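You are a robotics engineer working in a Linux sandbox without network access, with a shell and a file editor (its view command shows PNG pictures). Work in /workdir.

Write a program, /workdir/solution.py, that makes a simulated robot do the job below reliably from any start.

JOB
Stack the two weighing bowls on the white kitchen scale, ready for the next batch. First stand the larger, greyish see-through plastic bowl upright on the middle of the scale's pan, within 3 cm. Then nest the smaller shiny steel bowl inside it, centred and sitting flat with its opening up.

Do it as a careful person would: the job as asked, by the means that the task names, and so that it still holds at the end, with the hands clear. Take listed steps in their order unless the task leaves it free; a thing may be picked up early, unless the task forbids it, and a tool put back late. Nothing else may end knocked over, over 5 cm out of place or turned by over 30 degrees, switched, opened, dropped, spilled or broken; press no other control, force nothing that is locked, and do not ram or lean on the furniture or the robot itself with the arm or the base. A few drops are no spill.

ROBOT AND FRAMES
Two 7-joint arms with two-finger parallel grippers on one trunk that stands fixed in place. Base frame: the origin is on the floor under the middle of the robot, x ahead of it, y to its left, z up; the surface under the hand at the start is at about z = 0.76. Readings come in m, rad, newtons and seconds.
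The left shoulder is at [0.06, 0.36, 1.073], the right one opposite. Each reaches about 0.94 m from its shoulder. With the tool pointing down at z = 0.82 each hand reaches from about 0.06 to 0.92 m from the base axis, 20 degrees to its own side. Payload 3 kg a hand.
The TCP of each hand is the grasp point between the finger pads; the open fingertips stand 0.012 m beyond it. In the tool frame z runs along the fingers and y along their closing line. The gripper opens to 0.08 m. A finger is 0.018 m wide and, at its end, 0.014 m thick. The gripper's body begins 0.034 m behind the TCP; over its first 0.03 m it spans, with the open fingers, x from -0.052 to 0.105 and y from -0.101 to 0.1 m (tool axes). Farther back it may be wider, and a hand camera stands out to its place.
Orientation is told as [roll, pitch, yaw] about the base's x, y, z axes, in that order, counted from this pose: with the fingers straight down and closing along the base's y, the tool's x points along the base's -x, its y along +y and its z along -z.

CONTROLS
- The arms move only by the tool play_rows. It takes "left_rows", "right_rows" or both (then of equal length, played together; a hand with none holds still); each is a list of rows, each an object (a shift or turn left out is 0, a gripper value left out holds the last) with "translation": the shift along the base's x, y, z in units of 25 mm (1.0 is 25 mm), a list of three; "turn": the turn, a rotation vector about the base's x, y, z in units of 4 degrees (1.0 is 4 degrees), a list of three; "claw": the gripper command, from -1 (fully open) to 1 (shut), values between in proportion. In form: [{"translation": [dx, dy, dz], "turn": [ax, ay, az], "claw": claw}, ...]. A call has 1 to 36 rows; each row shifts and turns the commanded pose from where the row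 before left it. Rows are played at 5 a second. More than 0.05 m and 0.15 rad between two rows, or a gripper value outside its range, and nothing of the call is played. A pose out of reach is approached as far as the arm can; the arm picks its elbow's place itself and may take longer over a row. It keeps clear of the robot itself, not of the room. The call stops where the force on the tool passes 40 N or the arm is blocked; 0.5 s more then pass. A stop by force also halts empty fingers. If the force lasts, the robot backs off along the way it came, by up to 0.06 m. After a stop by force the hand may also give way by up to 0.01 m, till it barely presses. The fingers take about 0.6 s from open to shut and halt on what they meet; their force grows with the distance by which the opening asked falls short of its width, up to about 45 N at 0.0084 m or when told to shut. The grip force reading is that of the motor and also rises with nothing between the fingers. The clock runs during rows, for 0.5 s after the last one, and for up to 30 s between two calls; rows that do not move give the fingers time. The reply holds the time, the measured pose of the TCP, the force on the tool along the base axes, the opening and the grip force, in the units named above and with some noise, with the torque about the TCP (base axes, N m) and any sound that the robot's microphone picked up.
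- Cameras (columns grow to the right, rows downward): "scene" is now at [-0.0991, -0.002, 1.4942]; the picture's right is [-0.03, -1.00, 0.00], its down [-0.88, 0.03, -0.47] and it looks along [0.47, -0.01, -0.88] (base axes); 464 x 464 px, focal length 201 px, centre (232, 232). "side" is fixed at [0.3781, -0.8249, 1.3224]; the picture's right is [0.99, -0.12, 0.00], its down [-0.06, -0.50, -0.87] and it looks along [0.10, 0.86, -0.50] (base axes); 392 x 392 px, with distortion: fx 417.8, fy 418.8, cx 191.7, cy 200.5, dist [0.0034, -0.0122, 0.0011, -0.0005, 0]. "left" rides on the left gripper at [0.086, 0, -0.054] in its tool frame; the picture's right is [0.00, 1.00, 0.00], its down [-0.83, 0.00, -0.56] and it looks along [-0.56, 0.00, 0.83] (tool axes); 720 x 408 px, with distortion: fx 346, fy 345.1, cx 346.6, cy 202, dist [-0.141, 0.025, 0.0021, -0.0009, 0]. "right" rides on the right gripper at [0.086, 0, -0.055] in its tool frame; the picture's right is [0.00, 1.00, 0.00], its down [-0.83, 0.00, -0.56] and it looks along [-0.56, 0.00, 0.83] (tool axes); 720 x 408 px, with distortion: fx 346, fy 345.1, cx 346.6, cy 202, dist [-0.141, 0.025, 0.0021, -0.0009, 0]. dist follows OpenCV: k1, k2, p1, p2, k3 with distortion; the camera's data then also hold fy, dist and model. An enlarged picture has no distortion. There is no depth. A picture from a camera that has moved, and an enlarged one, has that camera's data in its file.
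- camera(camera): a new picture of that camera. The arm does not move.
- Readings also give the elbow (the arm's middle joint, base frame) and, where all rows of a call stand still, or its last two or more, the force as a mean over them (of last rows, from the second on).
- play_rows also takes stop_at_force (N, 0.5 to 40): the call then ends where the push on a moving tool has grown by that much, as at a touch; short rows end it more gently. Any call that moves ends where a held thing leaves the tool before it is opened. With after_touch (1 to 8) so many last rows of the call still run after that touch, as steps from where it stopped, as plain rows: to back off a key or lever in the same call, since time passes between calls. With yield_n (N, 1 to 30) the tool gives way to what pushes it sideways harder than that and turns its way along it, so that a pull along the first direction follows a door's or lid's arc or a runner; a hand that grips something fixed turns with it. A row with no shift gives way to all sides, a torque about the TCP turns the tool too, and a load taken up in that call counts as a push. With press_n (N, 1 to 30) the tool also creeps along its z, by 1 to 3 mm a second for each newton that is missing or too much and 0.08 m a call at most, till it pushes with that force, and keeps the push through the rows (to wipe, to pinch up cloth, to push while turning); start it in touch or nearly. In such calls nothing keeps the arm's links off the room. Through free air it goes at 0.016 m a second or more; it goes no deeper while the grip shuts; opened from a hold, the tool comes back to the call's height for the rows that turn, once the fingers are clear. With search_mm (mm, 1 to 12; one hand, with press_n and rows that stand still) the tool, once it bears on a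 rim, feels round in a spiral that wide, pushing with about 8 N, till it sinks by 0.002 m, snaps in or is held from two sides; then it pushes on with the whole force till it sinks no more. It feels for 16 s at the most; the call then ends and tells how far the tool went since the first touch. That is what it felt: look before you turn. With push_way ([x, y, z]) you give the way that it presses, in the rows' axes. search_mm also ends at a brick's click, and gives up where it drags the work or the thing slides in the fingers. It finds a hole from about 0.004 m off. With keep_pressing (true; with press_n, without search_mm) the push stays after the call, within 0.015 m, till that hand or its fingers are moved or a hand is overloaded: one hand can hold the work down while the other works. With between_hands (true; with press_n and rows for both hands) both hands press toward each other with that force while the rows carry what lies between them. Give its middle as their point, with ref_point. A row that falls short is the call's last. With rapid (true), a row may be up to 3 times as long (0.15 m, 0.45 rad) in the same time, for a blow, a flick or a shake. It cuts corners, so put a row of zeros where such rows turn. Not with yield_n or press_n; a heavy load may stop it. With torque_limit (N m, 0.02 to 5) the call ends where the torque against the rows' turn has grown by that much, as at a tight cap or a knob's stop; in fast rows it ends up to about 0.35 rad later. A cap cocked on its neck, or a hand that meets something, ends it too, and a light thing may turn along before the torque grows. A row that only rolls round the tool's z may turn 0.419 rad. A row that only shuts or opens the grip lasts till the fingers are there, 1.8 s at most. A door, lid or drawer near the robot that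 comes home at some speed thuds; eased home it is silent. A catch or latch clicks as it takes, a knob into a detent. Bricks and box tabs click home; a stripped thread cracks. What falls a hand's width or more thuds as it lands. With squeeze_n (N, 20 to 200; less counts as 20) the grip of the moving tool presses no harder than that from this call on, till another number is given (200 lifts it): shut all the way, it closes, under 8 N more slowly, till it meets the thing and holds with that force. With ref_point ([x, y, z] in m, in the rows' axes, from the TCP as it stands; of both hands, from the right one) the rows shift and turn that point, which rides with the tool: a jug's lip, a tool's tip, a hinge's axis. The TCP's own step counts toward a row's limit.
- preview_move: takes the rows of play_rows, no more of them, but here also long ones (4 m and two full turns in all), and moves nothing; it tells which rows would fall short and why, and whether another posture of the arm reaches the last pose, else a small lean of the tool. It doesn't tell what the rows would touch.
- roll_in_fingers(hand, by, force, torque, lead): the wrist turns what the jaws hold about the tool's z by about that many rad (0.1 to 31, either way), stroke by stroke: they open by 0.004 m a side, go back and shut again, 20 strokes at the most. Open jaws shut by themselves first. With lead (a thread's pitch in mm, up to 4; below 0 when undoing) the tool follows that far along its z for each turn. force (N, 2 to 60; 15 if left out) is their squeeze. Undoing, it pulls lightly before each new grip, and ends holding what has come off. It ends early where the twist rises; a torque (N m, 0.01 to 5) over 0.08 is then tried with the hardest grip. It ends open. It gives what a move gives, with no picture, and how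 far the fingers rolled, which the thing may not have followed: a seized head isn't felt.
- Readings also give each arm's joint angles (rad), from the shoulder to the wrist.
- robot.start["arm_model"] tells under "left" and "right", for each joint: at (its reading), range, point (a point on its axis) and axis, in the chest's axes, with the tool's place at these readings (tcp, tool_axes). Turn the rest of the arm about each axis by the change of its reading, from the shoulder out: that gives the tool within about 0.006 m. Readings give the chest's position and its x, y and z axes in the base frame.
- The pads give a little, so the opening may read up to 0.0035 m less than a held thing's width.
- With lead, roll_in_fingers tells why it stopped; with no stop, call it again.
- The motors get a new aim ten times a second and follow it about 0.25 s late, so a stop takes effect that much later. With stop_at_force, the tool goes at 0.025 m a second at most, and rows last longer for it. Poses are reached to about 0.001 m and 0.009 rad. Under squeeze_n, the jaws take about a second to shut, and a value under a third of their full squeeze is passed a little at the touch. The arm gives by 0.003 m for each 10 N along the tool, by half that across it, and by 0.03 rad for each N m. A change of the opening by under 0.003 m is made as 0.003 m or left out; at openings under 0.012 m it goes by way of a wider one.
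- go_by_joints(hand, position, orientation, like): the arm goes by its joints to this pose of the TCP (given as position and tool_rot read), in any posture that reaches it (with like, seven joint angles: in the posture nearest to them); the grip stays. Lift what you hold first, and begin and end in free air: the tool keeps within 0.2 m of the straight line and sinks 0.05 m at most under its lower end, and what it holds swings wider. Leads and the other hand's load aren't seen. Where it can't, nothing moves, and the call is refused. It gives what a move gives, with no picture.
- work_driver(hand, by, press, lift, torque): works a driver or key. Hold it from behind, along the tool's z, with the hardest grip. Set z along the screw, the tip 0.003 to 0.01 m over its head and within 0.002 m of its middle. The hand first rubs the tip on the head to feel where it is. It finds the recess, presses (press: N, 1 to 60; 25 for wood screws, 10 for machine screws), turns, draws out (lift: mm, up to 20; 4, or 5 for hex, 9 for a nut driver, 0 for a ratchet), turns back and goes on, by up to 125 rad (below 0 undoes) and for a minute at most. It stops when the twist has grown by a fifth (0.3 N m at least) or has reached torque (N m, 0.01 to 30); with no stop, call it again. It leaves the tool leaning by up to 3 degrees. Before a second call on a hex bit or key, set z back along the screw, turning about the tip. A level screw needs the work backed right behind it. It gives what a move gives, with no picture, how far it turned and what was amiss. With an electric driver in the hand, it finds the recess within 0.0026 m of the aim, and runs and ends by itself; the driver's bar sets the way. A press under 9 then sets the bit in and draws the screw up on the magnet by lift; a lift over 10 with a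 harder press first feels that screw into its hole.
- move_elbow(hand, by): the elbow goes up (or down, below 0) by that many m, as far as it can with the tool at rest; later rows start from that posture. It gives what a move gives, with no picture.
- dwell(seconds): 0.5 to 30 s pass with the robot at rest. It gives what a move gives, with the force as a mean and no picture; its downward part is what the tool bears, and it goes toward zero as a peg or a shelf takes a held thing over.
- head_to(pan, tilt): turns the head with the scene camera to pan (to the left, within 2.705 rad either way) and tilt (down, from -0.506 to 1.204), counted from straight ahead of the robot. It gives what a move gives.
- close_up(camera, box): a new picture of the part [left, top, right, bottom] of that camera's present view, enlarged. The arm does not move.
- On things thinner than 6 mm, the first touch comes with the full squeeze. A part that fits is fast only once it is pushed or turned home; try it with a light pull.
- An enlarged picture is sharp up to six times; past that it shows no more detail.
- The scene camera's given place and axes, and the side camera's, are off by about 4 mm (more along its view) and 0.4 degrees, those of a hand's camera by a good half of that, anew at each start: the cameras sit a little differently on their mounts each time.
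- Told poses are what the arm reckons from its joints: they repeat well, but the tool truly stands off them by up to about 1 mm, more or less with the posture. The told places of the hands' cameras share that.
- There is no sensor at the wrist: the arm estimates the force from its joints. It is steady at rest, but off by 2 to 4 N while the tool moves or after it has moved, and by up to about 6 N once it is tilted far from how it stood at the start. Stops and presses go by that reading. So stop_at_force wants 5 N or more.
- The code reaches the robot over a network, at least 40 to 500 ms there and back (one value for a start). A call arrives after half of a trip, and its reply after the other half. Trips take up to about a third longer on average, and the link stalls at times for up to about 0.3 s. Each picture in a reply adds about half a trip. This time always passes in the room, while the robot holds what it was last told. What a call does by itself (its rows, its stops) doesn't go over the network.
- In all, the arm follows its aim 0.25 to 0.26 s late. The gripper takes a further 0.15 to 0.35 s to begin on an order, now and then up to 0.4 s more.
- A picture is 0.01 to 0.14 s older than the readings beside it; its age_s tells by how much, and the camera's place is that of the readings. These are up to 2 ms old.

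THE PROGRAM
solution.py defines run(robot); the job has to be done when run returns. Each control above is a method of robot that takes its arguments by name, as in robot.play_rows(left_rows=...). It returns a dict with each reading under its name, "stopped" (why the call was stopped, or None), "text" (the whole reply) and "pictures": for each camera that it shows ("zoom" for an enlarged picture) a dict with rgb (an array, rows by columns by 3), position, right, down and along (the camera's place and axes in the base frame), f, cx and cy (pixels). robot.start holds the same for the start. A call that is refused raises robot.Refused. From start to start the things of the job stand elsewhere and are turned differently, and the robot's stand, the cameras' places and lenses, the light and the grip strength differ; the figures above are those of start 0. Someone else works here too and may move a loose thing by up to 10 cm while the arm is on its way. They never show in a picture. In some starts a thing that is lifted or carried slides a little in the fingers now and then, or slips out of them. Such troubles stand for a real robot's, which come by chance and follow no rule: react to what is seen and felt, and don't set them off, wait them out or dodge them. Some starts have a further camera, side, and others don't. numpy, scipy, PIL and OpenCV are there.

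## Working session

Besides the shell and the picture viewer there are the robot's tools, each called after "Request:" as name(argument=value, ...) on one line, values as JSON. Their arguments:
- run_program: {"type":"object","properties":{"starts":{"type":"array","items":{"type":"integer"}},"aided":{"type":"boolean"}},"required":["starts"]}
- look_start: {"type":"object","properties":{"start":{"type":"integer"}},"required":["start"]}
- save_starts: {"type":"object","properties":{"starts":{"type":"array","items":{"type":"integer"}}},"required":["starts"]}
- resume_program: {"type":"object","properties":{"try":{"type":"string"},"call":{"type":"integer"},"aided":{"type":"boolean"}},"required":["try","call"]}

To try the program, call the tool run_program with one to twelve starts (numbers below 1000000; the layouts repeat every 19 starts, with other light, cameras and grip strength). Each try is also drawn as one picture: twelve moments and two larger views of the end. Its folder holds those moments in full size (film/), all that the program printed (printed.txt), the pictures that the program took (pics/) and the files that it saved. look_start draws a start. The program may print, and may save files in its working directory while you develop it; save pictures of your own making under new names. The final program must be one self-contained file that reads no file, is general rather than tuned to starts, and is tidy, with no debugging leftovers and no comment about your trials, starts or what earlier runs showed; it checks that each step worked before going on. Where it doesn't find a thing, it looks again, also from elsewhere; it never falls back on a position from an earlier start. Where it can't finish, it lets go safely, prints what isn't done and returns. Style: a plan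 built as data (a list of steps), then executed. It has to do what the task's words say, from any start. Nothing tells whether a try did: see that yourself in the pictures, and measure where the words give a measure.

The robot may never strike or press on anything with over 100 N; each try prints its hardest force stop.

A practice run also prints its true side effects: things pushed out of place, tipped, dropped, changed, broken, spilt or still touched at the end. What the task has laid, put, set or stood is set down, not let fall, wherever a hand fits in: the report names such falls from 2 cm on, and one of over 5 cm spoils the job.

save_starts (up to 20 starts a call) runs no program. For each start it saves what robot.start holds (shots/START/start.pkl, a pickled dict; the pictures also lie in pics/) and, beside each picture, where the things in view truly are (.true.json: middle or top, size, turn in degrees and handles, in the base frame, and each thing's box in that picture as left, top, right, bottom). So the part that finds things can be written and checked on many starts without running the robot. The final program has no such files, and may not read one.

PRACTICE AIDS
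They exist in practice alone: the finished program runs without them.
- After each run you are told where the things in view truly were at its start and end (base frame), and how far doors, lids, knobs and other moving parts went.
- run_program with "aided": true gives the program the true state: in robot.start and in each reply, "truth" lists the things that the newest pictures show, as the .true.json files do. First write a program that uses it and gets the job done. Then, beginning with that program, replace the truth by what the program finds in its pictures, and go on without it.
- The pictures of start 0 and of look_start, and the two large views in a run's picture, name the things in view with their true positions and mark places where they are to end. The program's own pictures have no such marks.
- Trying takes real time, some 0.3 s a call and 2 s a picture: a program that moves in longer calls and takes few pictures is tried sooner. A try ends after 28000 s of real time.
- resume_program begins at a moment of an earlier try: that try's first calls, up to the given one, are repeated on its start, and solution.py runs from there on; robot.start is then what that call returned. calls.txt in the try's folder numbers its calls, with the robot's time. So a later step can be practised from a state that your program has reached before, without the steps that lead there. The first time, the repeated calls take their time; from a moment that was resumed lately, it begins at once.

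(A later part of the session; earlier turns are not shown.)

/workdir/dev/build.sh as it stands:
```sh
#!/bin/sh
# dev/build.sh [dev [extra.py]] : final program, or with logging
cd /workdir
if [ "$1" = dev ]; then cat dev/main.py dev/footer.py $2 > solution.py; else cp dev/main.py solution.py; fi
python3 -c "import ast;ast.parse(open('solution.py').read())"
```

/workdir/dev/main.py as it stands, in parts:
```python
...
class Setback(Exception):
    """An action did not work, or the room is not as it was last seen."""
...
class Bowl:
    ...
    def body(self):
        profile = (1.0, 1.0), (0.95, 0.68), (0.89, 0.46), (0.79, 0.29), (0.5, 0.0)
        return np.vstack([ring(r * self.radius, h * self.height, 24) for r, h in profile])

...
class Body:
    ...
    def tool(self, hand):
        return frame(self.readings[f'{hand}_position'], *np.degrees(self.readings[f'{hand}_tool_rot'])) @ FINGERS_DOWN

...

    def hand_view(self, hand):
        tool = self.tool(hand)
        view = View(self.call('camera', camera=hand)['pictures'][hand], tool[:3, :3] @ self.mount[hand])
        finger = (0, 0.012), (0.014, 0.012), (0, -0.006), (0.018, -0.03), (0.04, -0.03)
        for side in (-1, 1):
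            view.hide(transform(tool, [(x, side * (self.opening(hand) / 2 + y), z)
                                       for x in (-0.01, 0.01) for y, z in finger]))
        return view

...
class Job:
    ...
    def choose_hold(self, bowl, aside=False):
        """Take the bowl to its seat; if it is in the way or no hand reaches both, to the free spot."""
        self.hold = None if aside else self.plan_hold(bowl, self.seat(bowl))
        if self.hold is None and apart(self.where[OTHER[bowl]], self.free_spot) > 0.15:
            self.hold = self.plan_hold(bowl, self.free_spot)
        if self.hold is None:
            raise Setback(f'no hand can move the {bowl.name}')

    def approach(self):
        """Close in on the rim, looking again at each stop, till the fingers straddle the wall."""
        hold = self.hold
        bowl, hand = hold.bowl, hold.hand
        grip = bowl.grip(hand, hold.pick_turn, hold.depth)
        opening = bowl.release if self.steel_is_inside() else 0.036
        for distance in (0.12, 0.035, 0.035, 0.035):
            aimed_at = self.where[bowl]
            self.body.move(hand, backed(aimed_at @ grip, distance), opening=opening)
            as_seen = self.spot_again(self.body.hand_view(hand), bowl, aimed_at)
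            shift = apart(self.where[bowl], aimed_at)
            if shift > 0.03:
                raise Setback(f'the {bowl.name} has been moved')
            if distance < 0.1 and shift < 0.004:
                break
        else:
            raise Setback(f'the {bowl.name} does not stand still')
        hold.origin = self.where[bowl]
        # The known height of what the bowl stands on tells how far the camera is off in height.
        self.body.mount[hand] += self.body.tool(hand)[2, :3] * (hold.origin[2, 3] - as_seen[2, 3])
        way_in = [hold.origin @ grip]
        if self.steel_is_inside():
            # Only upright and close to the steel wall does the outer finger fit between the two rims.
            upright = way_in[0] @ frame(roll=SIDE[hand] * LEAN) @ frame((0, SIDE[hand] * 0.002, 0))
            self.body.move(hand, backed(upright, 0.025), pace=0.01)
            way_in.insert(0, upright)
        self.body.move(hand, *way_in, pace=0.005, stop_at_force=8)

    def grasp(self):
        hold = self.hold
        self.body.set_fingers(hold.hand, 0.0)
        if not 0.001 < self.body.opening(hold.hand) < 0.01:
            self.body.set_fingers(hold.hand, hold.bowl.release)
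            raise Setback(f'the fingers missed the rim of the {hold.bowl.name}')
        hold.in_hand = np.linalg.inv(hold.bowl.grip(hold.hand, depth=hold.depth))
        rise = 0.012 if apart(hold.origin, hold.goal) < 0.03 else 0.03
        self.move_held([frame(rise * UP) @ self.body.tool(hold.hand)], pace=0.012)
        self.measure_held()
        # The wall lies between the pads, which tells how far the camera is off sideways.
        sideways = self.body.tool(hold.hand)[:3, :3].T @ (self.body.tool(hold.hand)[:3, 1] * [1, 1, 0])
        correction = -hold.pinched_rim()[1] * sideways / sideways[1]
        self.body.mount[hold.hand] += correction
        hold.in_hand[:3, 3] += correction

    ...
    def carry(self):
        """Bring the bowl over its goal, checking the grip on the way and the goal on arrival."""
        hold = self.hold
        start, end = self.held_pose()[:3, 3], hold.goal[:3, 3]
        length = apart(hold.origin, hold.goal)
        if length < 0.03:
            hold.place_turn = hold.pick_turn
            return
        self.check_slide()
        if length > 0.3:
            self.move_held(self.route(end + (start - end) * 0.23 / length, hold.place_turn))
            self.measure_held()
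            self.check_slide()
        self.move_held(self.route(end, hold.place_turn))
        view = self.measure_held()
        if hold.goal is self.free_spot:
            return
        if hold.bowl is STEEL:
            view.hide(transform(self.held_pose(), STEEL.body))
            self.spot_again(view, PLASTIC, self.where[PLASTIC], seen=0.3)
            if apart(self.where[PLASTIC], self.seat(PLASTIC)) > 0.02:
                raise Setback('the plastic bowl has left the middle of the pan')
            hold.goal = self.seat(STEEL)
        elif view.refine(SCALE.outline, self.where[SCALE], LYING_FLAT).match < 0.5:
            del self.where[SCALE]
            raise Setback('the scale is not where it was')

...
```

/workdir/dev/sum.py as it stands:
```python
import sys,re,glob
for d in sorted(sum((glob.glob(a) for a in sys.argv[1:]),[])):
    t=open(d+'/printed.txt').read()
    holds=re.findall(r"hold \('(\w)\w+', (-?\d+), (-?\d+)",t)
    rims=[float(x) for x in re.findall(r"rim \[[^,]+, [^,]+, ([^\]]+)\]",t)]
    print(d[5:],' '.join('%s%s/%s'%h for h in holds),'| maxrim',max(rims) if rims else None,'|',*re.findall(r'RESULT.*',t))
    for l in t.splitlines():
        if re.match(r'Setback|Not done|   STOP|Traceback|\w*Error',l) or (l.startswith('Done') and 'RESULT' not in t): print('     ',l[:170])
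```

```bash
cd /workdir && python3 dev/sum.py 'runs/012_*' | cut -c1-150
```

```text
012_start14 r20/-20 r0/-20 r0/-20 | maxrim -5.9 | RESULT pan [-4.0, -2.0, 30.0] steel [3.0, 2.0, 2.0] tilts 0 0 t 122.2
      Setback: injected drop.
012_start3 r0/-20 r0/-20 r0/-20 | maxrim -7.9 | RESULT pan [-6.0, -9.0, 30.0] steel [2.0, 0.0, 2.0] tilts 0 0 t 88.6
      Setback: the plastic bowl has been moved.
012_start7 r0/-20 r0/-20 r0/-20 r-20/-20 r0/-20 r0/-20 | maxrim -2.3 | RESULT pan [-2.0, 0.0, 30.0] steel [3.0, 2.0, 2.0] tilts 0 0 t 198.8
      Setback: the plastic bowl has been moved.
```

```bash
cd /workdir && grep -h scale-over runs/0{08,09,10,11,12}*/printed.txt | awk '{print $2}' | sort | tr '\n' ' '; python3 - <<'E'
s=open('dev/main.py').read()
def rep(a,b):
    global s
    assert s.count(a)==1,(s.count(a),a)
    s=s.replace(a,b)
rep('''    def hand_view(self, hand):
''','''    def correct_mount(self, hand, shift):
        self.mount[hand] = np.clip(self.mount[hand] + shift, -0.01, 0.01)

    def hand_view(self, hand):
''')
rep("self.body.mount[hand] += self.body.tool(hand)[2, :3] * (hold.origin[2, 3] - as_seen[2, 3])","self.body.correct_mount(hand, self.body.tool(hand)[2, :3] * (hold.origin[2, 3] - as_seen[2, 3]))")
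rep("self.body.mount[hold.hand] += correction","self.body.correct_mount(hold.hand, correction)")
rep('''        if self.hold is None:
            raise Setback(f'no hand''','''        if self.hold is None:
            del self.where[bowl]
            raise Setback(f'no hand''')
rep("LYING_FLAT).match < 0.5:","LYING_FLAT).match < 0.62:")
open('dev/main.py','w').write(s)
E
echo; awk 'length>120{print FILENAME": "FNR": "length}' dev/main.py; python3 -m pyflakes dev/main.py 2>&1 | head; sed -n 72,330p dev/main.py
```

```text
0.80 0.80 0.80 0.81 0.81 0.81 0.81 0.81 0.81 0.82 0.82 0.82 0.82 0.83 0.83 0.83 0.83 0.83 0.84 0.84 0.85 0.86 
python3.13: No module named pyflakes

# ---------------------------------------------------------------------------- the things

TABLE = 0.76                                # height of the table top
WORKSPACE = (0.55, 0.05), (0.42, 0.72)      # middle and half size of the area that is searched
SIDE = {'right': 1, 'left': -1}
SHOULDER = {hand: frame((0.06, -0.36 * side, 1.073)) for hand, side in SIDE.items()}
LEAN = 18.5                                 # slope of a bowl's wall under its rim
DEEP, SHALLOW = 0.008, 0.002                # how far the TCP goes below a rim: of a free bowl, of a nested one


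class Scale:
    """Its frame lies on the middle of its top, with x pointing away from the display."""
    name = 'scale'
    top = TABLE + 0.018
    size = np.array([0.217, 0.167])
    pan = frame((0.018, 0, 0))
    outline = plate(*size, 0.02)[None]
    display_and_button = np.stack([plate(0.0235, 0.059, 0.001, 32) + [-0.085, 0, 0],
                                   ring(0.009, 0.002, 32) + [-0.086, -0.055, 0]])


@dataclass(frozen=True)
class Bowl:
    """Its frame lies on the middle of its foot."""
    name: str
    radius: float
    height: float
    wall: float         # thickness of the rim
    floor: tuple        # radius and height of the flat bottom inside
    gloss: float        # the least spread of log brightness that its inside shows
    tip: float          # how far it is tipped away from the fingers when it is set down
    release: float      # opening of the fingers when they let go

    @property
    def outline(self):
        """The outer and the inner edge of the rim, and the edge of the bottom."""
        return np.stack([ring(self.radius, self.height), ring(self.radius - self.wall, self.height), ring(*self.floor)])

    @property
    def inside(self):
        return np.vstack([ring(share * self.radius, self.height, 48) for share in np.arange(0.15, 0.9, 0.14)])

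    @property
    def body(self):
        profile = (1.0, 1.0), (0.95, 0.68), (0.89, 0.46), (0.79, 0.29), (0.5, 0.0)
        return np.vstack([ring(r * self.radius, h * self.height, 24) for r, h in profile])

    def lowest(self, pose):
        """The height of the lowest point of its foot."""
        return pose[2, 3] - self.floor[0] * np.sin(np.radians(tilt(pose)))

    def grip(self, hand, turn=0, depth=DEEP):
        """The tool pose, in the bowl's frame, that pinches the rim on the hand's own side.

        A positive turn moves the pinch round the rim, away from the robot.
        """
        side = SIDE[hand]
        rim = frame((0, -side * (self.radius - 0.0015), self.height), roll=side * LEAN)
        return backed(frame(yaw=side * turn) @ rim @ FINGERS_DOWN, -depth)


SCALE = Scale()
PLASTIC = Bowl('plastic bowl', radius=0.082, height=0.061, wall=0.0027, floor=(0.045, 0.004),
               gloss=0.0, tip=0.0, release=0.024)
STEEL = Bowl('steel bowl', radius=0.060, height=0.051, wall=0.0023, floor=(0.032, 0.008),
             gloss=0.2, tip=6.0, release=0.0124)
OTHER = {PLASTIC: STEEL, STEEL: PLASTIC}
NESTED_RISE = 0.007                         # the steel bowl's foot above the plastic bowl's


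# ---------------------------------------------------------------------------- seeing

DIRECTIONS = 16         # edge directions that are told apart
UNSEEN = 0.05           # what a hidden point of an outline counts for

# How far a fit may stray from its guess: three shifts and three turns (rad).
STANDING = np.array([0.004, 0.004, 0.003, 0, 0, 0])
LEANING = np.array([0.004, 0.004, 0.004, 0.05, 0.05, 0])
LYING_FLAT = np.array([0.005, 0.005, 0.003, 0, 0, 0.05])
IN_HAND = np.array([0.003, 0.003, 0.004, 0.03, 0.06, 0.06])


@dataclass
class Fit:
    pose: np.ndarray
    match: float        # mean edge strength along the visible outline, 0 to 1
    seen: float         # share of the outline that is in sight


NO_FIT = Fit(np.eye(4), 0.0, 0.0)


def best_of(fits, seen):
    return max((fit for fit in fits if fit.seen >= seen), key=lambda fit: fit.match, default=NO_FIT)


def edge_maps(red, green, blue):
    """From log colours, one map of edge strength (0 to 1) for each direction, alike in any light."""
    energy = tensor = 0
    for channel in ((red + green + blue) / 3, blue - red, (2 * green - red - blue) * 2 / 3):
        slope = (cv2.Sobel(channel, -1, 1, 0) + 1j * cv2.Sobel(channel, -1, 0, 1)) / 8
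        energy, tensor = energy + abs(slope) ** 2, tensor + slope ** 2
    strength = np.sqrt(abs(tensor) / (energy + cv2.GaussianBlur(energy, (0, 0), 4.0) / 2 + 0.012 ** 2))
    way = -tensor / (abs(tensor) + 1e-12)
    return [(strength * np.maximum((way * np.exp(-2j * np.pi * k / DIRECTIONS)).real, 0) ** 4).astype(np.float32)
            for k in range(DIRECTIONS)]


class View:
    """A picture with its camera, in which outlines are searched for and fitted."""

    def __init__(self, picture, correction=0.0):
        self.eye = np.asarray(picture['position'], float) + correction
        self.axes = np.array([picture[axis] for axis in ('right', 'down', 'along')], float)
        self.focal = picture['f'], picture.get('fy', picture['f'])
        self.centre = picture['cx'], picture['cy']
        self.distortion = [float(k) for k in picture.get('dist', [0] * 5)]
        colours = np.log(cv2.GaussianBlur(np.asarray(picture['rgb'], np.float32), (0, 0), 1.0) + 10)
        self.brightness = colours.mean(2)
        self.edges = edge_maps(*cv2.split(colours))
        self.widened = {}
        self.in_sight = np.zeros(self.edges[0].shape, np.uint8)
        self.in_sight[3:-3, 3:-3] = 1

    def project(self, points):
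        x, y, z = np.moveaxis(((points - self.eye) @ self.axes.T).astype(np.float32), -1, 0)
        x, y = (np.clip(c / np.maximum(z, 1e-3), -2, 2) for c in (x, y))
        k1, k2, p1, p2, k3 = self.distortion
        r2 = x * x + y * y
        gain = 1 + r2 * (k1 + r2 * (k2 + r2 * k3))
        return (self.centre[0] + self.focal[0] * (x * gain + 2 * p1 * x * y + p2 * (r2 + 2 * x * x)),
                self.centre[1] + self.focal[1] * (y * gain + 2 * p2 * x * y + p1 * (r2 + 2 * y * y)))

    def pixels(self, u, v):
        rows, columns = self.in_sight.shape
        return np.clip(v + 0.5, 0, rows - 1).astype(int), np.clip(u + 0.5, 0, columns - 1).astype(int)

    def hide(self, points):
        """Leave out what lies behind the hull of these points."""
        hull = cv2.convexHull(np.column_stack(self.project(points)).astype(np.int32))
        cv2.fillConvexPoly(self.in_sight, hull, 0)
        cv2.polylines(self.in_sight, [hull], True, 0, 7)

    def maps(self, slack):
        """The edge maps widened by slack pixels, and how far they stand out from the clutter around."""
        if slack not in self.widened:
            disc = cv2.getStructuringElement(cv2.MORPH_ELLIPSE, (slack + 1, slack + 1))
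            wide = [cv2.GaussianBlur(cv2.dilate(edges, disc), (0, 0), 0.5 + slack / 3) for edges in self.edges]
            clutter = [cv2.blur(edges, (61 + 4 * slack,) * 2) for edges in wide]
            self.widened[slack] = np.stack(wide), np.stack(wide) - np.stack(clutter)
        return self.widened[slack]

    def sample(self, maps, outlines):
        """The values of edge maps along closed outlines, and which points are in sight."""
        u, v = self.project(outlines)
        angle = np.arctan2(np.roll(v, 1, -1) - np.roll(v, -1, -1), np.roll(u, 1, -1) - np.roll(u, -1, -1))
        direction = np.rint(angle * DIRECTIONS / np.pi).astype(int) % DIRECTIONS
        row, column = self.pixels(u, v)
        return maps[direction, row, column], self.in_sight[row, column] > 0

    def score(self, outlines, slack):
        contrast, seen = self.sample(self.maps(slack)[1], outlines)
        return np.where(seen, contrast, UNSEEN).reshape(len(outlines), -1).mean(1)

    def judge(self, outline, pose):
        """The fit of a pose, told by the clearer of the outline's first two curves."""
        strength, seen = self.sample(self.maps(2)[0], transform(pose, outline[:2]))
        return Fit(pose, ((strength * seen).sum(1) / np.maximum(seen.sum(1), 1)).max(), seen.mean())

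    def gloss(self, points):
        """The spread of brightness over those of the points that are in sight."""
        pixels = self.pixels(*self.project(points))
        brightness = self.brightness[pixels][self.in_sight[pixels] > 0]
        return brightness.std() if len(brightness) else 0.0

    def slack(self, length, point):
        """The even number of pixels that a length covers at this point."""
        distance = max((point - self.eye) @ self.axes[2], 0.06)
        return int(np.clip(2 * round(length * self.focal[0] / distance / 2), 2, 12))

    def search(self, outline, places, step, yaws=(0,), count=4):
        """The most promising poses of an outline on a grid of places."""
        outline = outline[0, ::2]
        places = places[self.in_sight[self.pixels(*self.project(places[:, None] + outline[::4]))].mean(1) > 0.3]
        if not len(places):
            return []
        slack = self.slack(step, np.median(places, 0) + outline.mean(0))
        scores = np.array([self.score(places[:, None] + transform(frame(yaw=yaw), outline), slack) for yaw in yaws])
        score, guesses = scores.max(0), []
        while len(guesses) < count and score.max() > -1:
            best = score.argmax()
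            guesses.append(frame(places[best], yaw=yaws[scores[:, best].argmax()]))
            score[np.linalg.norm(places - places[best], axis=1) < 3 * step] = -1
        return guesses

    def refine(self, outline, guess, spread, pivot=None):
        """Fit an outline near a guess by drawing ever narrower swarms of poses about a pivot."""
        pivot = guess @ frame(outline.mean((0, 1))) if pivot is None else pivot
        local = np.linalg.inv(pivot) @ guess
        points = transform(local, outline)
        widest = self.slack(spread[0], pivot[:3, 3])
        random = np.random.default_rng(0)
        mean, covariance = np.zeros(6), np.eye(6)
        for slack in np.repeat([widest, min(widest, 8), min(widest, 4), 2, 0, 0], 2):
            swarm = random.multivariate_normal(mean, covariance, 500)
            moves = swarm * spread
            turned = points @ Rotation.from_rotvec(-moves[:, 3:]).as_matrix()[:, None]
            score = self.score(transform(pivot, turned + moves[:, None, None, :3]), int(slack))
            best = swarm[np.argsort(score - 0.002 * (swarm ** 2).sum(1))[-50:]]
            mean, covariance = best.mean(0), 0.75 * np.cov(best.T) + 0.25 * covariance
        move = frame((mean * spread)[:3])
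        move[:3, :3] = Rotation.from_rotvec((mean * spread)[3:]).as_matrix()
        return self.judge(outline, pivot @ move @ local)


def spot_scale(view, middle, reach, seen, before):
    """The scale's fit. Its pose before, or else its display and button, tell which way round it stands."""
    places = grid(middle, reach, 0.008) + SCALE.top * UP
    guesses = view.search(SCALE.outline, places, 0.008, yaws=range(0, 180, 6))
    fit = best_of((view.refine(SCALE.outline, guess, LYING_FLAT) for guess in guesses), seen)
    ways = [fit.pose, fit.pose @ frame(yaw=180)]
    if before is None:
        votes = [view.refine(SCALE.display_and_button, way, STANDING / 3).match for way in ways]
    else:
        votes = [way[:, 0] @ before[:, 0] for way in ways]
    return Fit(ways[np.argmax(votes)], fit.match, fit.seen) if max(votes) >= 0.55 else NO_FIT


def spot_bowl(view, bowl, places, seen):
    """The fit of a bowl that stands or leans on one of these places."""
    def best(guesses, *spreads):
        fits = (view.refine(bowl.outline, guess, spread) for guess in guesses for spread in spreads)
        return best_of((fit for fit in fits if view.gloss(transform(fit.pose, bowl.inside)) >= bowl.gloss), seen)

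    guesses = view.search(bowl.outline, places, 0.004)
    standing = best(guesses, STANDING)
    leaning = best([standing.pose], LEANING, 3 * LEANING) if standing.match > 0.65 else best(guesses, 3 * LEANING)
    return leaning if leaning.match > standing.match + 0.02 and tilt(leaning.pose) > 3 else standing


# ---------------------------------------------------------------------------- moving

FULLY_OPEN = 0.08
TRAVEL_HEIGHT = 0.92    # from here up the hands pass over everything on the table
PARKED = {hand: frame((0.38, -0.62 * side, 1.05)) @ FINGERS_DOWN for hand, side in SIDE.items()}


def rows_along(poses, shift, turn):
    """Rows through the poses, none longer than shift (m) and turn (rad)."""
    rows = []
    for start, end in zip(poses, poses[1:]):
        way = end[:3, 3] - start[:3, 3]
        spin = Rotation.from_matrix(end[:3, :3] @ start[:3, :3].T).as_rotvec()
        count = max(1, int(np.ceil(max(np.linalg.norm(way) / shift, np.linalg.norm(spin) / turn))))
        rows += [{'translation': (way / count / 0.025).tolist(),
                  'turn': (np.degrees(spin) / count / 4).tolist()}] * count
    return rows
```

```bash
cd /workdir && dev/build.sh && cmp dev/main.py solution.py && wc -l solution.py && sed -n 1,330p solution.py
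```

```text
853 solution.py
"""Stand the plastic bowl on the middle of the scale's pan, then nest the steel bowl in it.

Things are found by fitting their outlines to the edges in a picture. A bowl is pinched at
its rim, measured in the hand, carried low and set down gently. The job is the list PLAN at
the end of this file: the robot always works on the first step whose goal does not hold.

Poses are 4 x 4 matrices in the base frame. Lengths are in m, angles in degrees unless noted.
"""
from collections import deque
from dataclasses import dataclass
from typing import Callable

import cv2
import numpy as np
from scipy.spatial.transform import Rotation


class Setback(Exception):
    """An action did not work, or the room is not as it was last seen."""


# ---------------------------------------------------------------------------- geometry

UP = np.array([0.0, 0.0, 1.0])
FINGERS_DOWN = np.diag([-1.0, 1.0, -1.0, 1.0])


def frame(position=(0, 0, 0), roll=0.0, pitch=0.0, yaw=0.0):
    pose = np.eye(4)
    pose[:3, :3] = Rotation.from_euler('xyz', [roll, pitch, yaw], degrees=True).as_matrix()
    pose[:3, 3] = position
    return pose


def transform(pose, points):
    return np.asarray(points) @ pose[:3, :3].T + pose[:3, 3]


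def backed(tool, distance):
    """A tool pose drawn back along its fingers."""
    return tool @ frame((0, 0, -distance))


def apart(a, b):
    """The distance between two poses, seen from above."""
    return np.linalg.norm(a[:2, 3] - b[:2, 3])


def tilt(pose):
    return np.degrees(np.arccos(min(pose[2, 2], 1.0)))


def ring(radius, height, count=96):
    angle = np.linspace(0, 2 * np.pi, count, endpoint=False)
    return np.column_stack([radius * np.cos(angle), radius * np.sin(angle), np.full(count, height)])


def plate(length, width, corner, count=96):
    """Evenly spaced points round a flat rectangle with rounded corners."""
    arcs = ring(corner, 0.0, 64)
    path = arcs + np.sign(np.roll(arcs, -1, 0) + arcs) * [length / 2 - corner, width / 2 - corner, 0]
    path = np.vstack([path, path[:1]])
    length_so_far = np.r_[0, np.cumsum(np.linalg.norm(np.diff(path, axis=0), axis=1))]
    even = np.linspace(0, length_so_far[-1], count, endpoint=False)
    return np.column_stack([np.interp(even, length_so_far, column) for column in path.T])


def grid(middle, reach, step):
    x, y = np.meshgrid(*(np.arange(-r, r + step / 2, step) for r in reach))
    return np.column_stack([middle[0] + x.ravel(), middle[1] + y.ravel(), np.zeros(x.size)])


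# ---------------------------------------------------------------------------- the things

TABLE = 0.76                                # height of the table top
WORKSPACE = (0.55, 0.05), (0.42, 0.72)      # middle and half size of the area that is searched
SIDE = {'right': 1, 'left': -1}
SHOULDER = {hand: frame((0.06, -0.36 * side, 1.073)) for hand, side in SIDE.items()}
LEAN = 18.5                                 # slope of a bowl's wall under its rim
DEEP, SHALLOW = 0.008, 0.002                # how far the TCP goes below a rim: of a free bowl, of a nested one


class Scale:
    """Its frame lies on the middle of its top, with x pointing away from the display."""
    name = 'scale'
    top = TABLE + 0.018
    size = np.array([0.217, 0.167])
    pan = frame((0.018, 0, 0))
    outline = plate(*size, 0.02)[None]
    display_and_button = np.stack([plate(0.0235, 0.059, 0.001, 32) + [-0.085, 0, 0],
                                   ring(0.009, 0.002, 32) + [-0.086, -0.055, 0]])


@dataclass(frozen=True)
class Bowl:
    """Its frame lies on the middle of its foot."""
    name: str
    radius: float
    height: float
    wall: float         # thickness of the rim
    floor: tuple        # radius and height of the flat bottom inside
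    gloss: float        # the least spread of log brightness that its inside shows
    tip: float          # how far it is tipped away from the fingers when it is set down
    release: float      # opening of the fingers when they let go

    @property
    def outline(self):
        """The outer and the inner edge of the rim, and the edge of the bottom."""
        return np.stack([ring(self.radius, self.height), ring(self.radius - self.wall, self.height), ring(*self.floor)])

    @property
    def inside(self):
        return np.vstack([ring(share * self.radius, self.height, 48) for share in np.arange(0.15, 0.9, 0.14)])

    @property
    def body(self):
        profile = (1.0, 1.0), (0.95, 0.68), (0.89, 0.46), (0.79, 0.29), (0.5, 0.0)
        return np.vstack([ring(r * self.radius, h * self.height, 24) for r, h in profile])

    def lowest(self, pose):
        """The height of the lowest point of its foot."""
        return pose[2, 3] - self.floor[0] * np.sin(np.radians(tilt(pose)))

    def grip(self, hand, turn=0, depth=DEEP):
        """The tool pose, in the bowl's frame, that pinches the rim on the hand's own side.

        A positive turn moves the pinch round the rim, away from the robot.
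        """
        side = SIDE[hand]
        rim = frame((0, -side * (self.radius - 0.0015), self.height), roll=side * LEAN)
        return backed(frame(yaw=side * turn) @ rim @ FINGERS_DOWN, -depth)


SCALE = Scale()
PLASTIC = Bowl('plastic bowl', radius=0.082, height=0.061, wall=0.0027, floor=(0.045, 0.004),
               gloss=0.0, tip=0.0, release=0.024)
STEEL = Bowl('steel bowl', radius=0.060, height=0.051, wall=0.0023, floor=(0.032, 0.008),
             gloss=0.2, tip=6.0, release=0.0124)
OTHER = {PLASTIC: STEEL, STEEL: PLASTIC}
NESTED_RISE = 0.007                         # the steel bowl's foot above the plastic bowl's


# ---------------------------------------------------------------------------- seeing

DIRECTIONS = 16         # edge directions that are told apart
UNSEEN = 0.05           # what a hidden point of an outline counts for

# How far a fit may stray from its guess: three shifts and three turns (rad).
STANDING = np.array([0.004, 0.004, 0.003, 0, 0, 0])
LEANING = np.array([0.004, 0.004, 0.004, 0.05, 0.05, 0])
LYING_FLAT = np.array([0.005, 0.005, 0.003, 0, 0, 0.05])
IN_HAND = np.array([0.003, 0.003, 0.004, 0.03, 0.06, 0.06])


@dataclass
class Fit:
    pose: np.ndarray
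    match: float        # mean edge strength along the visible outline, 0 to 1
    seen: float         # share of the outline that is in sight


NO_FIT = Fit(np.eye(4), 0.0, 0.0)


def best_of(fits, seen):
    return max((fit for fit in fits if fit.seen >= seen), key=lambda fit: fit.match, default=NO_FIT)


def edge_maps(red, green, blue):
    """From log colours, one map of edge strength (0 to 1) for each direction, alike in any light."""
    energy = tensor = 0
    for channel in ((red + green + blue) / 3, blue - red, (2 * green - red - blue) * 2 / 3):
        slope = (cv2.Sobel(channel, -1, 1, 0) + 1j * cv2.Sobel(channel, -1, 0, 1)) / 8
        energy, tensor = energy + abs(slope) ** 2, tensor + slope ** 2
    strength = np.sqrt(abs(tensor) / (energy + cv2.GaussianBlur(energy, (0, 0), 4.0) / 2 + 0.012 ** 2))
    way = -tensor / (abs(tensor) + 1e-12)
    return [(strength * np.maximum((way * np.exp(-2j * np.pi * k / DIRECTIONS)).real, 0) ** 4).astype(np.float32)
            for k in range(DIRECTIONS)]


class View:
    """A picture with its camera, in which outlines are searched for and fitted."""

    def __init__(self, picture, correction=0.0):
        self.eye = np.asarray(picture['position'], float) + correction
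        self.axes = np.array([picture[axis] for axis in ('right', 'down', 'along')], float)
        self.focal = picture['f'], picture.get('fy', picture['f'])
        self.centre = picture['cx'], picture['cy']
        self.distortion = [float(k) for k in picture.get('dist', [0] * 5)]
        colours = np.log(cv2.GaussianBlur(np.asarray(picture['rgb'], np.float32), (0, 0), 1.0) + 10)
        self.brightness = colours.mean(2)
        self.edges = edge_maps(*cv2.split(colours))
        self.widened = {}
        self.in_sight = np.zeros(self.edges[0].shape, np.uint8)
        self.in_sight[3:-3, 3:-3] = 1

    def project(self, points):
        x, y, z = np.moveaxis(((points - self.eye) @ self.axes.T).astype(np.float32), -1, 0)
        x, y = (np.clip(c / np.maximum(z, 1e-3), -2, 2) for c in (x, y))
        k1, k2, p1, p2, k3 = self.distortion
        r2 = x * x + y * y
        gain = 1 + r2 * (k1 + r2 * (k2 + r2 * k3))
        return (self.centre[0] + self.focal[0] * (x * gain + 2 * p1 * x * y + p2 * (r2 + 2 * x * x)),
                self.centre[1] + self.focal[1] * (y * gain + 2 * p2 * x * y + p1 * (r2 + 2 * y * y)))

    def pixels(self, u, v):
        rows, columns = self.in_sight.shape
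        return np.clip(v + 0.5, 0, rows - 1).astype(int), np.clip(u + 0.5, 0, columns - 1).astype(int)

    def hide(self, points):
        """Leave out what lies behind the hull of these points."""
        hull = cv2.convexHull(np.column_stack(self.project(points)).astype(np.int32))
        cv2.fillConvexPoly(self.in_sight, hull, 0)
        cv2.polylines(self.in_sight, [hull], True, 0, 7)

    def maps(self, slack):
        """The edge maps widened by slack pixels, and how far they stand out from the clutter around."""
        if slack not in self.widened:
            disc = cv2.getStructuringElement(cv2.MORPH_ELLIPSE, (slack + 1, slack + 1))
            wide = [cv2.GaussianBlur(cv2.dilate(edges, disc), (0, 0), 0.5 + slack / 3) for edges in self.edges]
            clutter = [cv2.blur(edges, (61 + 4 * slack,) * 2) for edges in wide]
            self.widened[slack] = np.stack(wide), np.stack(wide) - np.stack(clutter)
        return self.widened[slack]

    def sample(self, maps, outlines):
        """The values of edge maps along closed outlines, and which points are in sight."""
        u, v = self.project(outlines)
        angle = np.arctan2(np.roll(v, 1, -1) - np.roll(v, -1, -1), np.roll(u, 1, -1) - np.roll(u, -1, -1))
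        direction = np.rint(angle * DIRECTIONS / np.pi).astype(int) % DIRECTIONS
        row, column = self.pixels(u, v)
        return maps[direction, row, column], self.in_sight[row, column] > 0

    def score(self, outlines, slack):
        contrast, seen = self.sample(self.maps(slack)[1], outlines)
        return np.where(seen, contrast, UNSEEN).reshape(len(outlines), -1).mean(1)

    def judge(self, outline, pose):
        """The fit of a pose, told by the clearer of the outline's first two curves."""
        strength, seen = self.sample(self.maps(2)[0], transform(pose, outline[:2]))
        return Fit(pose, ((strength * seen).sum(1) / np.maximum(seen.sum(1), 1)).max(), seen.mean())

    def gloss(self, points):
        """The spread of brightness over those of the points that are in sight."""
        pixels = self.pixels(*self.project(points))
        brightness = self.brightness[pixels][self.in_sight[pixels] > 0]
        return brightness.std() if len(brightness) else 0.0

    def slack(self, length, point):
        """The even number of pixels that a length covers at this point."""
        distance = max((point - self.eye) @ self.axes[2], 0.06)
        return int(np.clip(2 * round(length * self.focal[0] / distance / 2), 2, 12))

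    def search(self, outline, places, step, yaws=(0,), count=4):
        """The most promising poses of an outline on a grid of places."""
        outline = outline[0, ::2]
        places = places[self.in_sight[self.pixels(*self.project(places[:, None] + outline[::4]))].mean(1) > 0.3]
        if not len(places):
            return []
        slack = self.slack(step, np.median(places, 0) + outline.mean(0))
        scores = np.array([self.score(places[:, None] + transform(frame(yaw=yaw), outline), slack) for yaw in yaws])
        score, guesses = scores.max(0), []
        while len(guesses) < count and score.max() > -1:
            best = score.argmax()
            guesses.append(frame(places[best], yaw=yaws[scores[:, best].argmax()]))
            score[np.linalg.norm(places - places[best], axis=1) < 3 * step] = -1
        return guesses

    def refine(self, outline, guess, spread, pivot=None):
        """Fit an outline near a guess by drawing ever narrower swarms of poses about a pivot."""
        pivot = guess @ frame(outline.mean((0, 1))) if pivot is None else pivot
        local = np.linalg.inv(pivot) @ guess
        points = transform(local, outline)
        widest = self.slack(spread[0], pivot[:3, 3])
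        random = np.random.default_rng(0)
        mean, covariance = np.zeros(6), np.eye(6)
        for slack in np.repeat([widest, min(widest, 8), min(widest, 4), 2, 0, 0], 2):
            swarm = random.multivariate_normal(mean, covariance, 500)
            moves = swarm * spread
            turned = points @ Rotation.from_rotvec(-moves[:, 3:]).as_matrix()[:, None]
            score = self.score(transform(pivot, turned + moves[:, None, None, :3]), int(slack))
            best = swarm[np.argsort(score - 0.002 * (swarm ** 2).sum(1))[-50:]]
            mean, covariance = best.mean(0), 0.75 * np.cov(best.T) + 0.25 * covariance
        move = frame((mean * spread)[:3])
        move[:3, :3] = Rotation.from_rotvec((mean * spread)[3:]).as_matrix()
        return self.judge(outline, pivot @ move @ local)


def spot_scale(view, middle, reach, seen, before):
    """The scale's fit. Its pose before, or else its display and button, tell which way round it stands."""
    places = grid(middle, reach, 0.008) + SCALE.top * UP
    guesses = view.search(SCALE.outline, places, 0.008, yaws=range(0, 180, 6))
    fit = best_of((view.refine(SCALE.outline, guess, LYING_FLAT) for guess in guesses), seen)
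    ways = [fit.pose, fit.pose @ frame(yaw=180)]
    if before is None:
        votes = [view.refine(SCALE.display_and_button, way, STANDING / 3).match for way in ways]
    else:
        votes = [way[:, 0] @ before[:, 0] for way in ways]
    return Fit(ways[np.argmax(votes)], fit.match, fit.seen) if max(votes) >= 0.55 else NO_FIT


def spot_bowl(view, bowl, places, seen):
    """The fit of a bowl that stands or leans on one of these places."""
    def best(guesses, *spreads):
        fits = (view.refine(bowl.outline, guess, spread) for guess in guesses for spread in spreads)
        return best_of((fit for fit in fits if view.gloss(transform(fit.pose, bowl.inside)) >= bowl.gloss), seen)

    guesses = view.search(bowl.outline, places, 0.004)
    standing = best(guesses, STANDING)
    leaning = best([standing.pose], LEANING, 3 * LEANING) if standing.match > 0.65 else best(guesses, 3 * LEANING)
    return leaning if leaning.match > standing.match + 0.02 and tilt(leaning.pose) > 3 else standing


# ---------------------------------------------------------------------------- moving

FULLY_OPEN = 0.08
TRAVEL_HEIGHT = 0.92    # from here up the hands pass over everything on the table
PARKED = {hand: frame((0.38, -0.62 * side, 1.05)) @ FINGERS_DOWN for hand, side in SIDE.items()}


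def rows_along(poses, shift, turn):
    """Rows through the poses, none longer than shift (m) and turn (rad)."""
    rows = []
    for start, end in zip(poses, poses[1:]):
        way = end[:3, 3] - start[:3, 3]
        spin = Rotation.from_matrix(end[:3, :3] @ start[:3, :3].T).as_rotvec()
        count = max(1, int(np.ceil(max(np.linalg.norm(way) / shift, np.linalg.norm(spin) / turn))))
        rows += [{'translation': (way / count / 0.025).tolist(),
                  'turn': (np.degrees(spin) / count / 4).tolist()}] * count
    return rows
```

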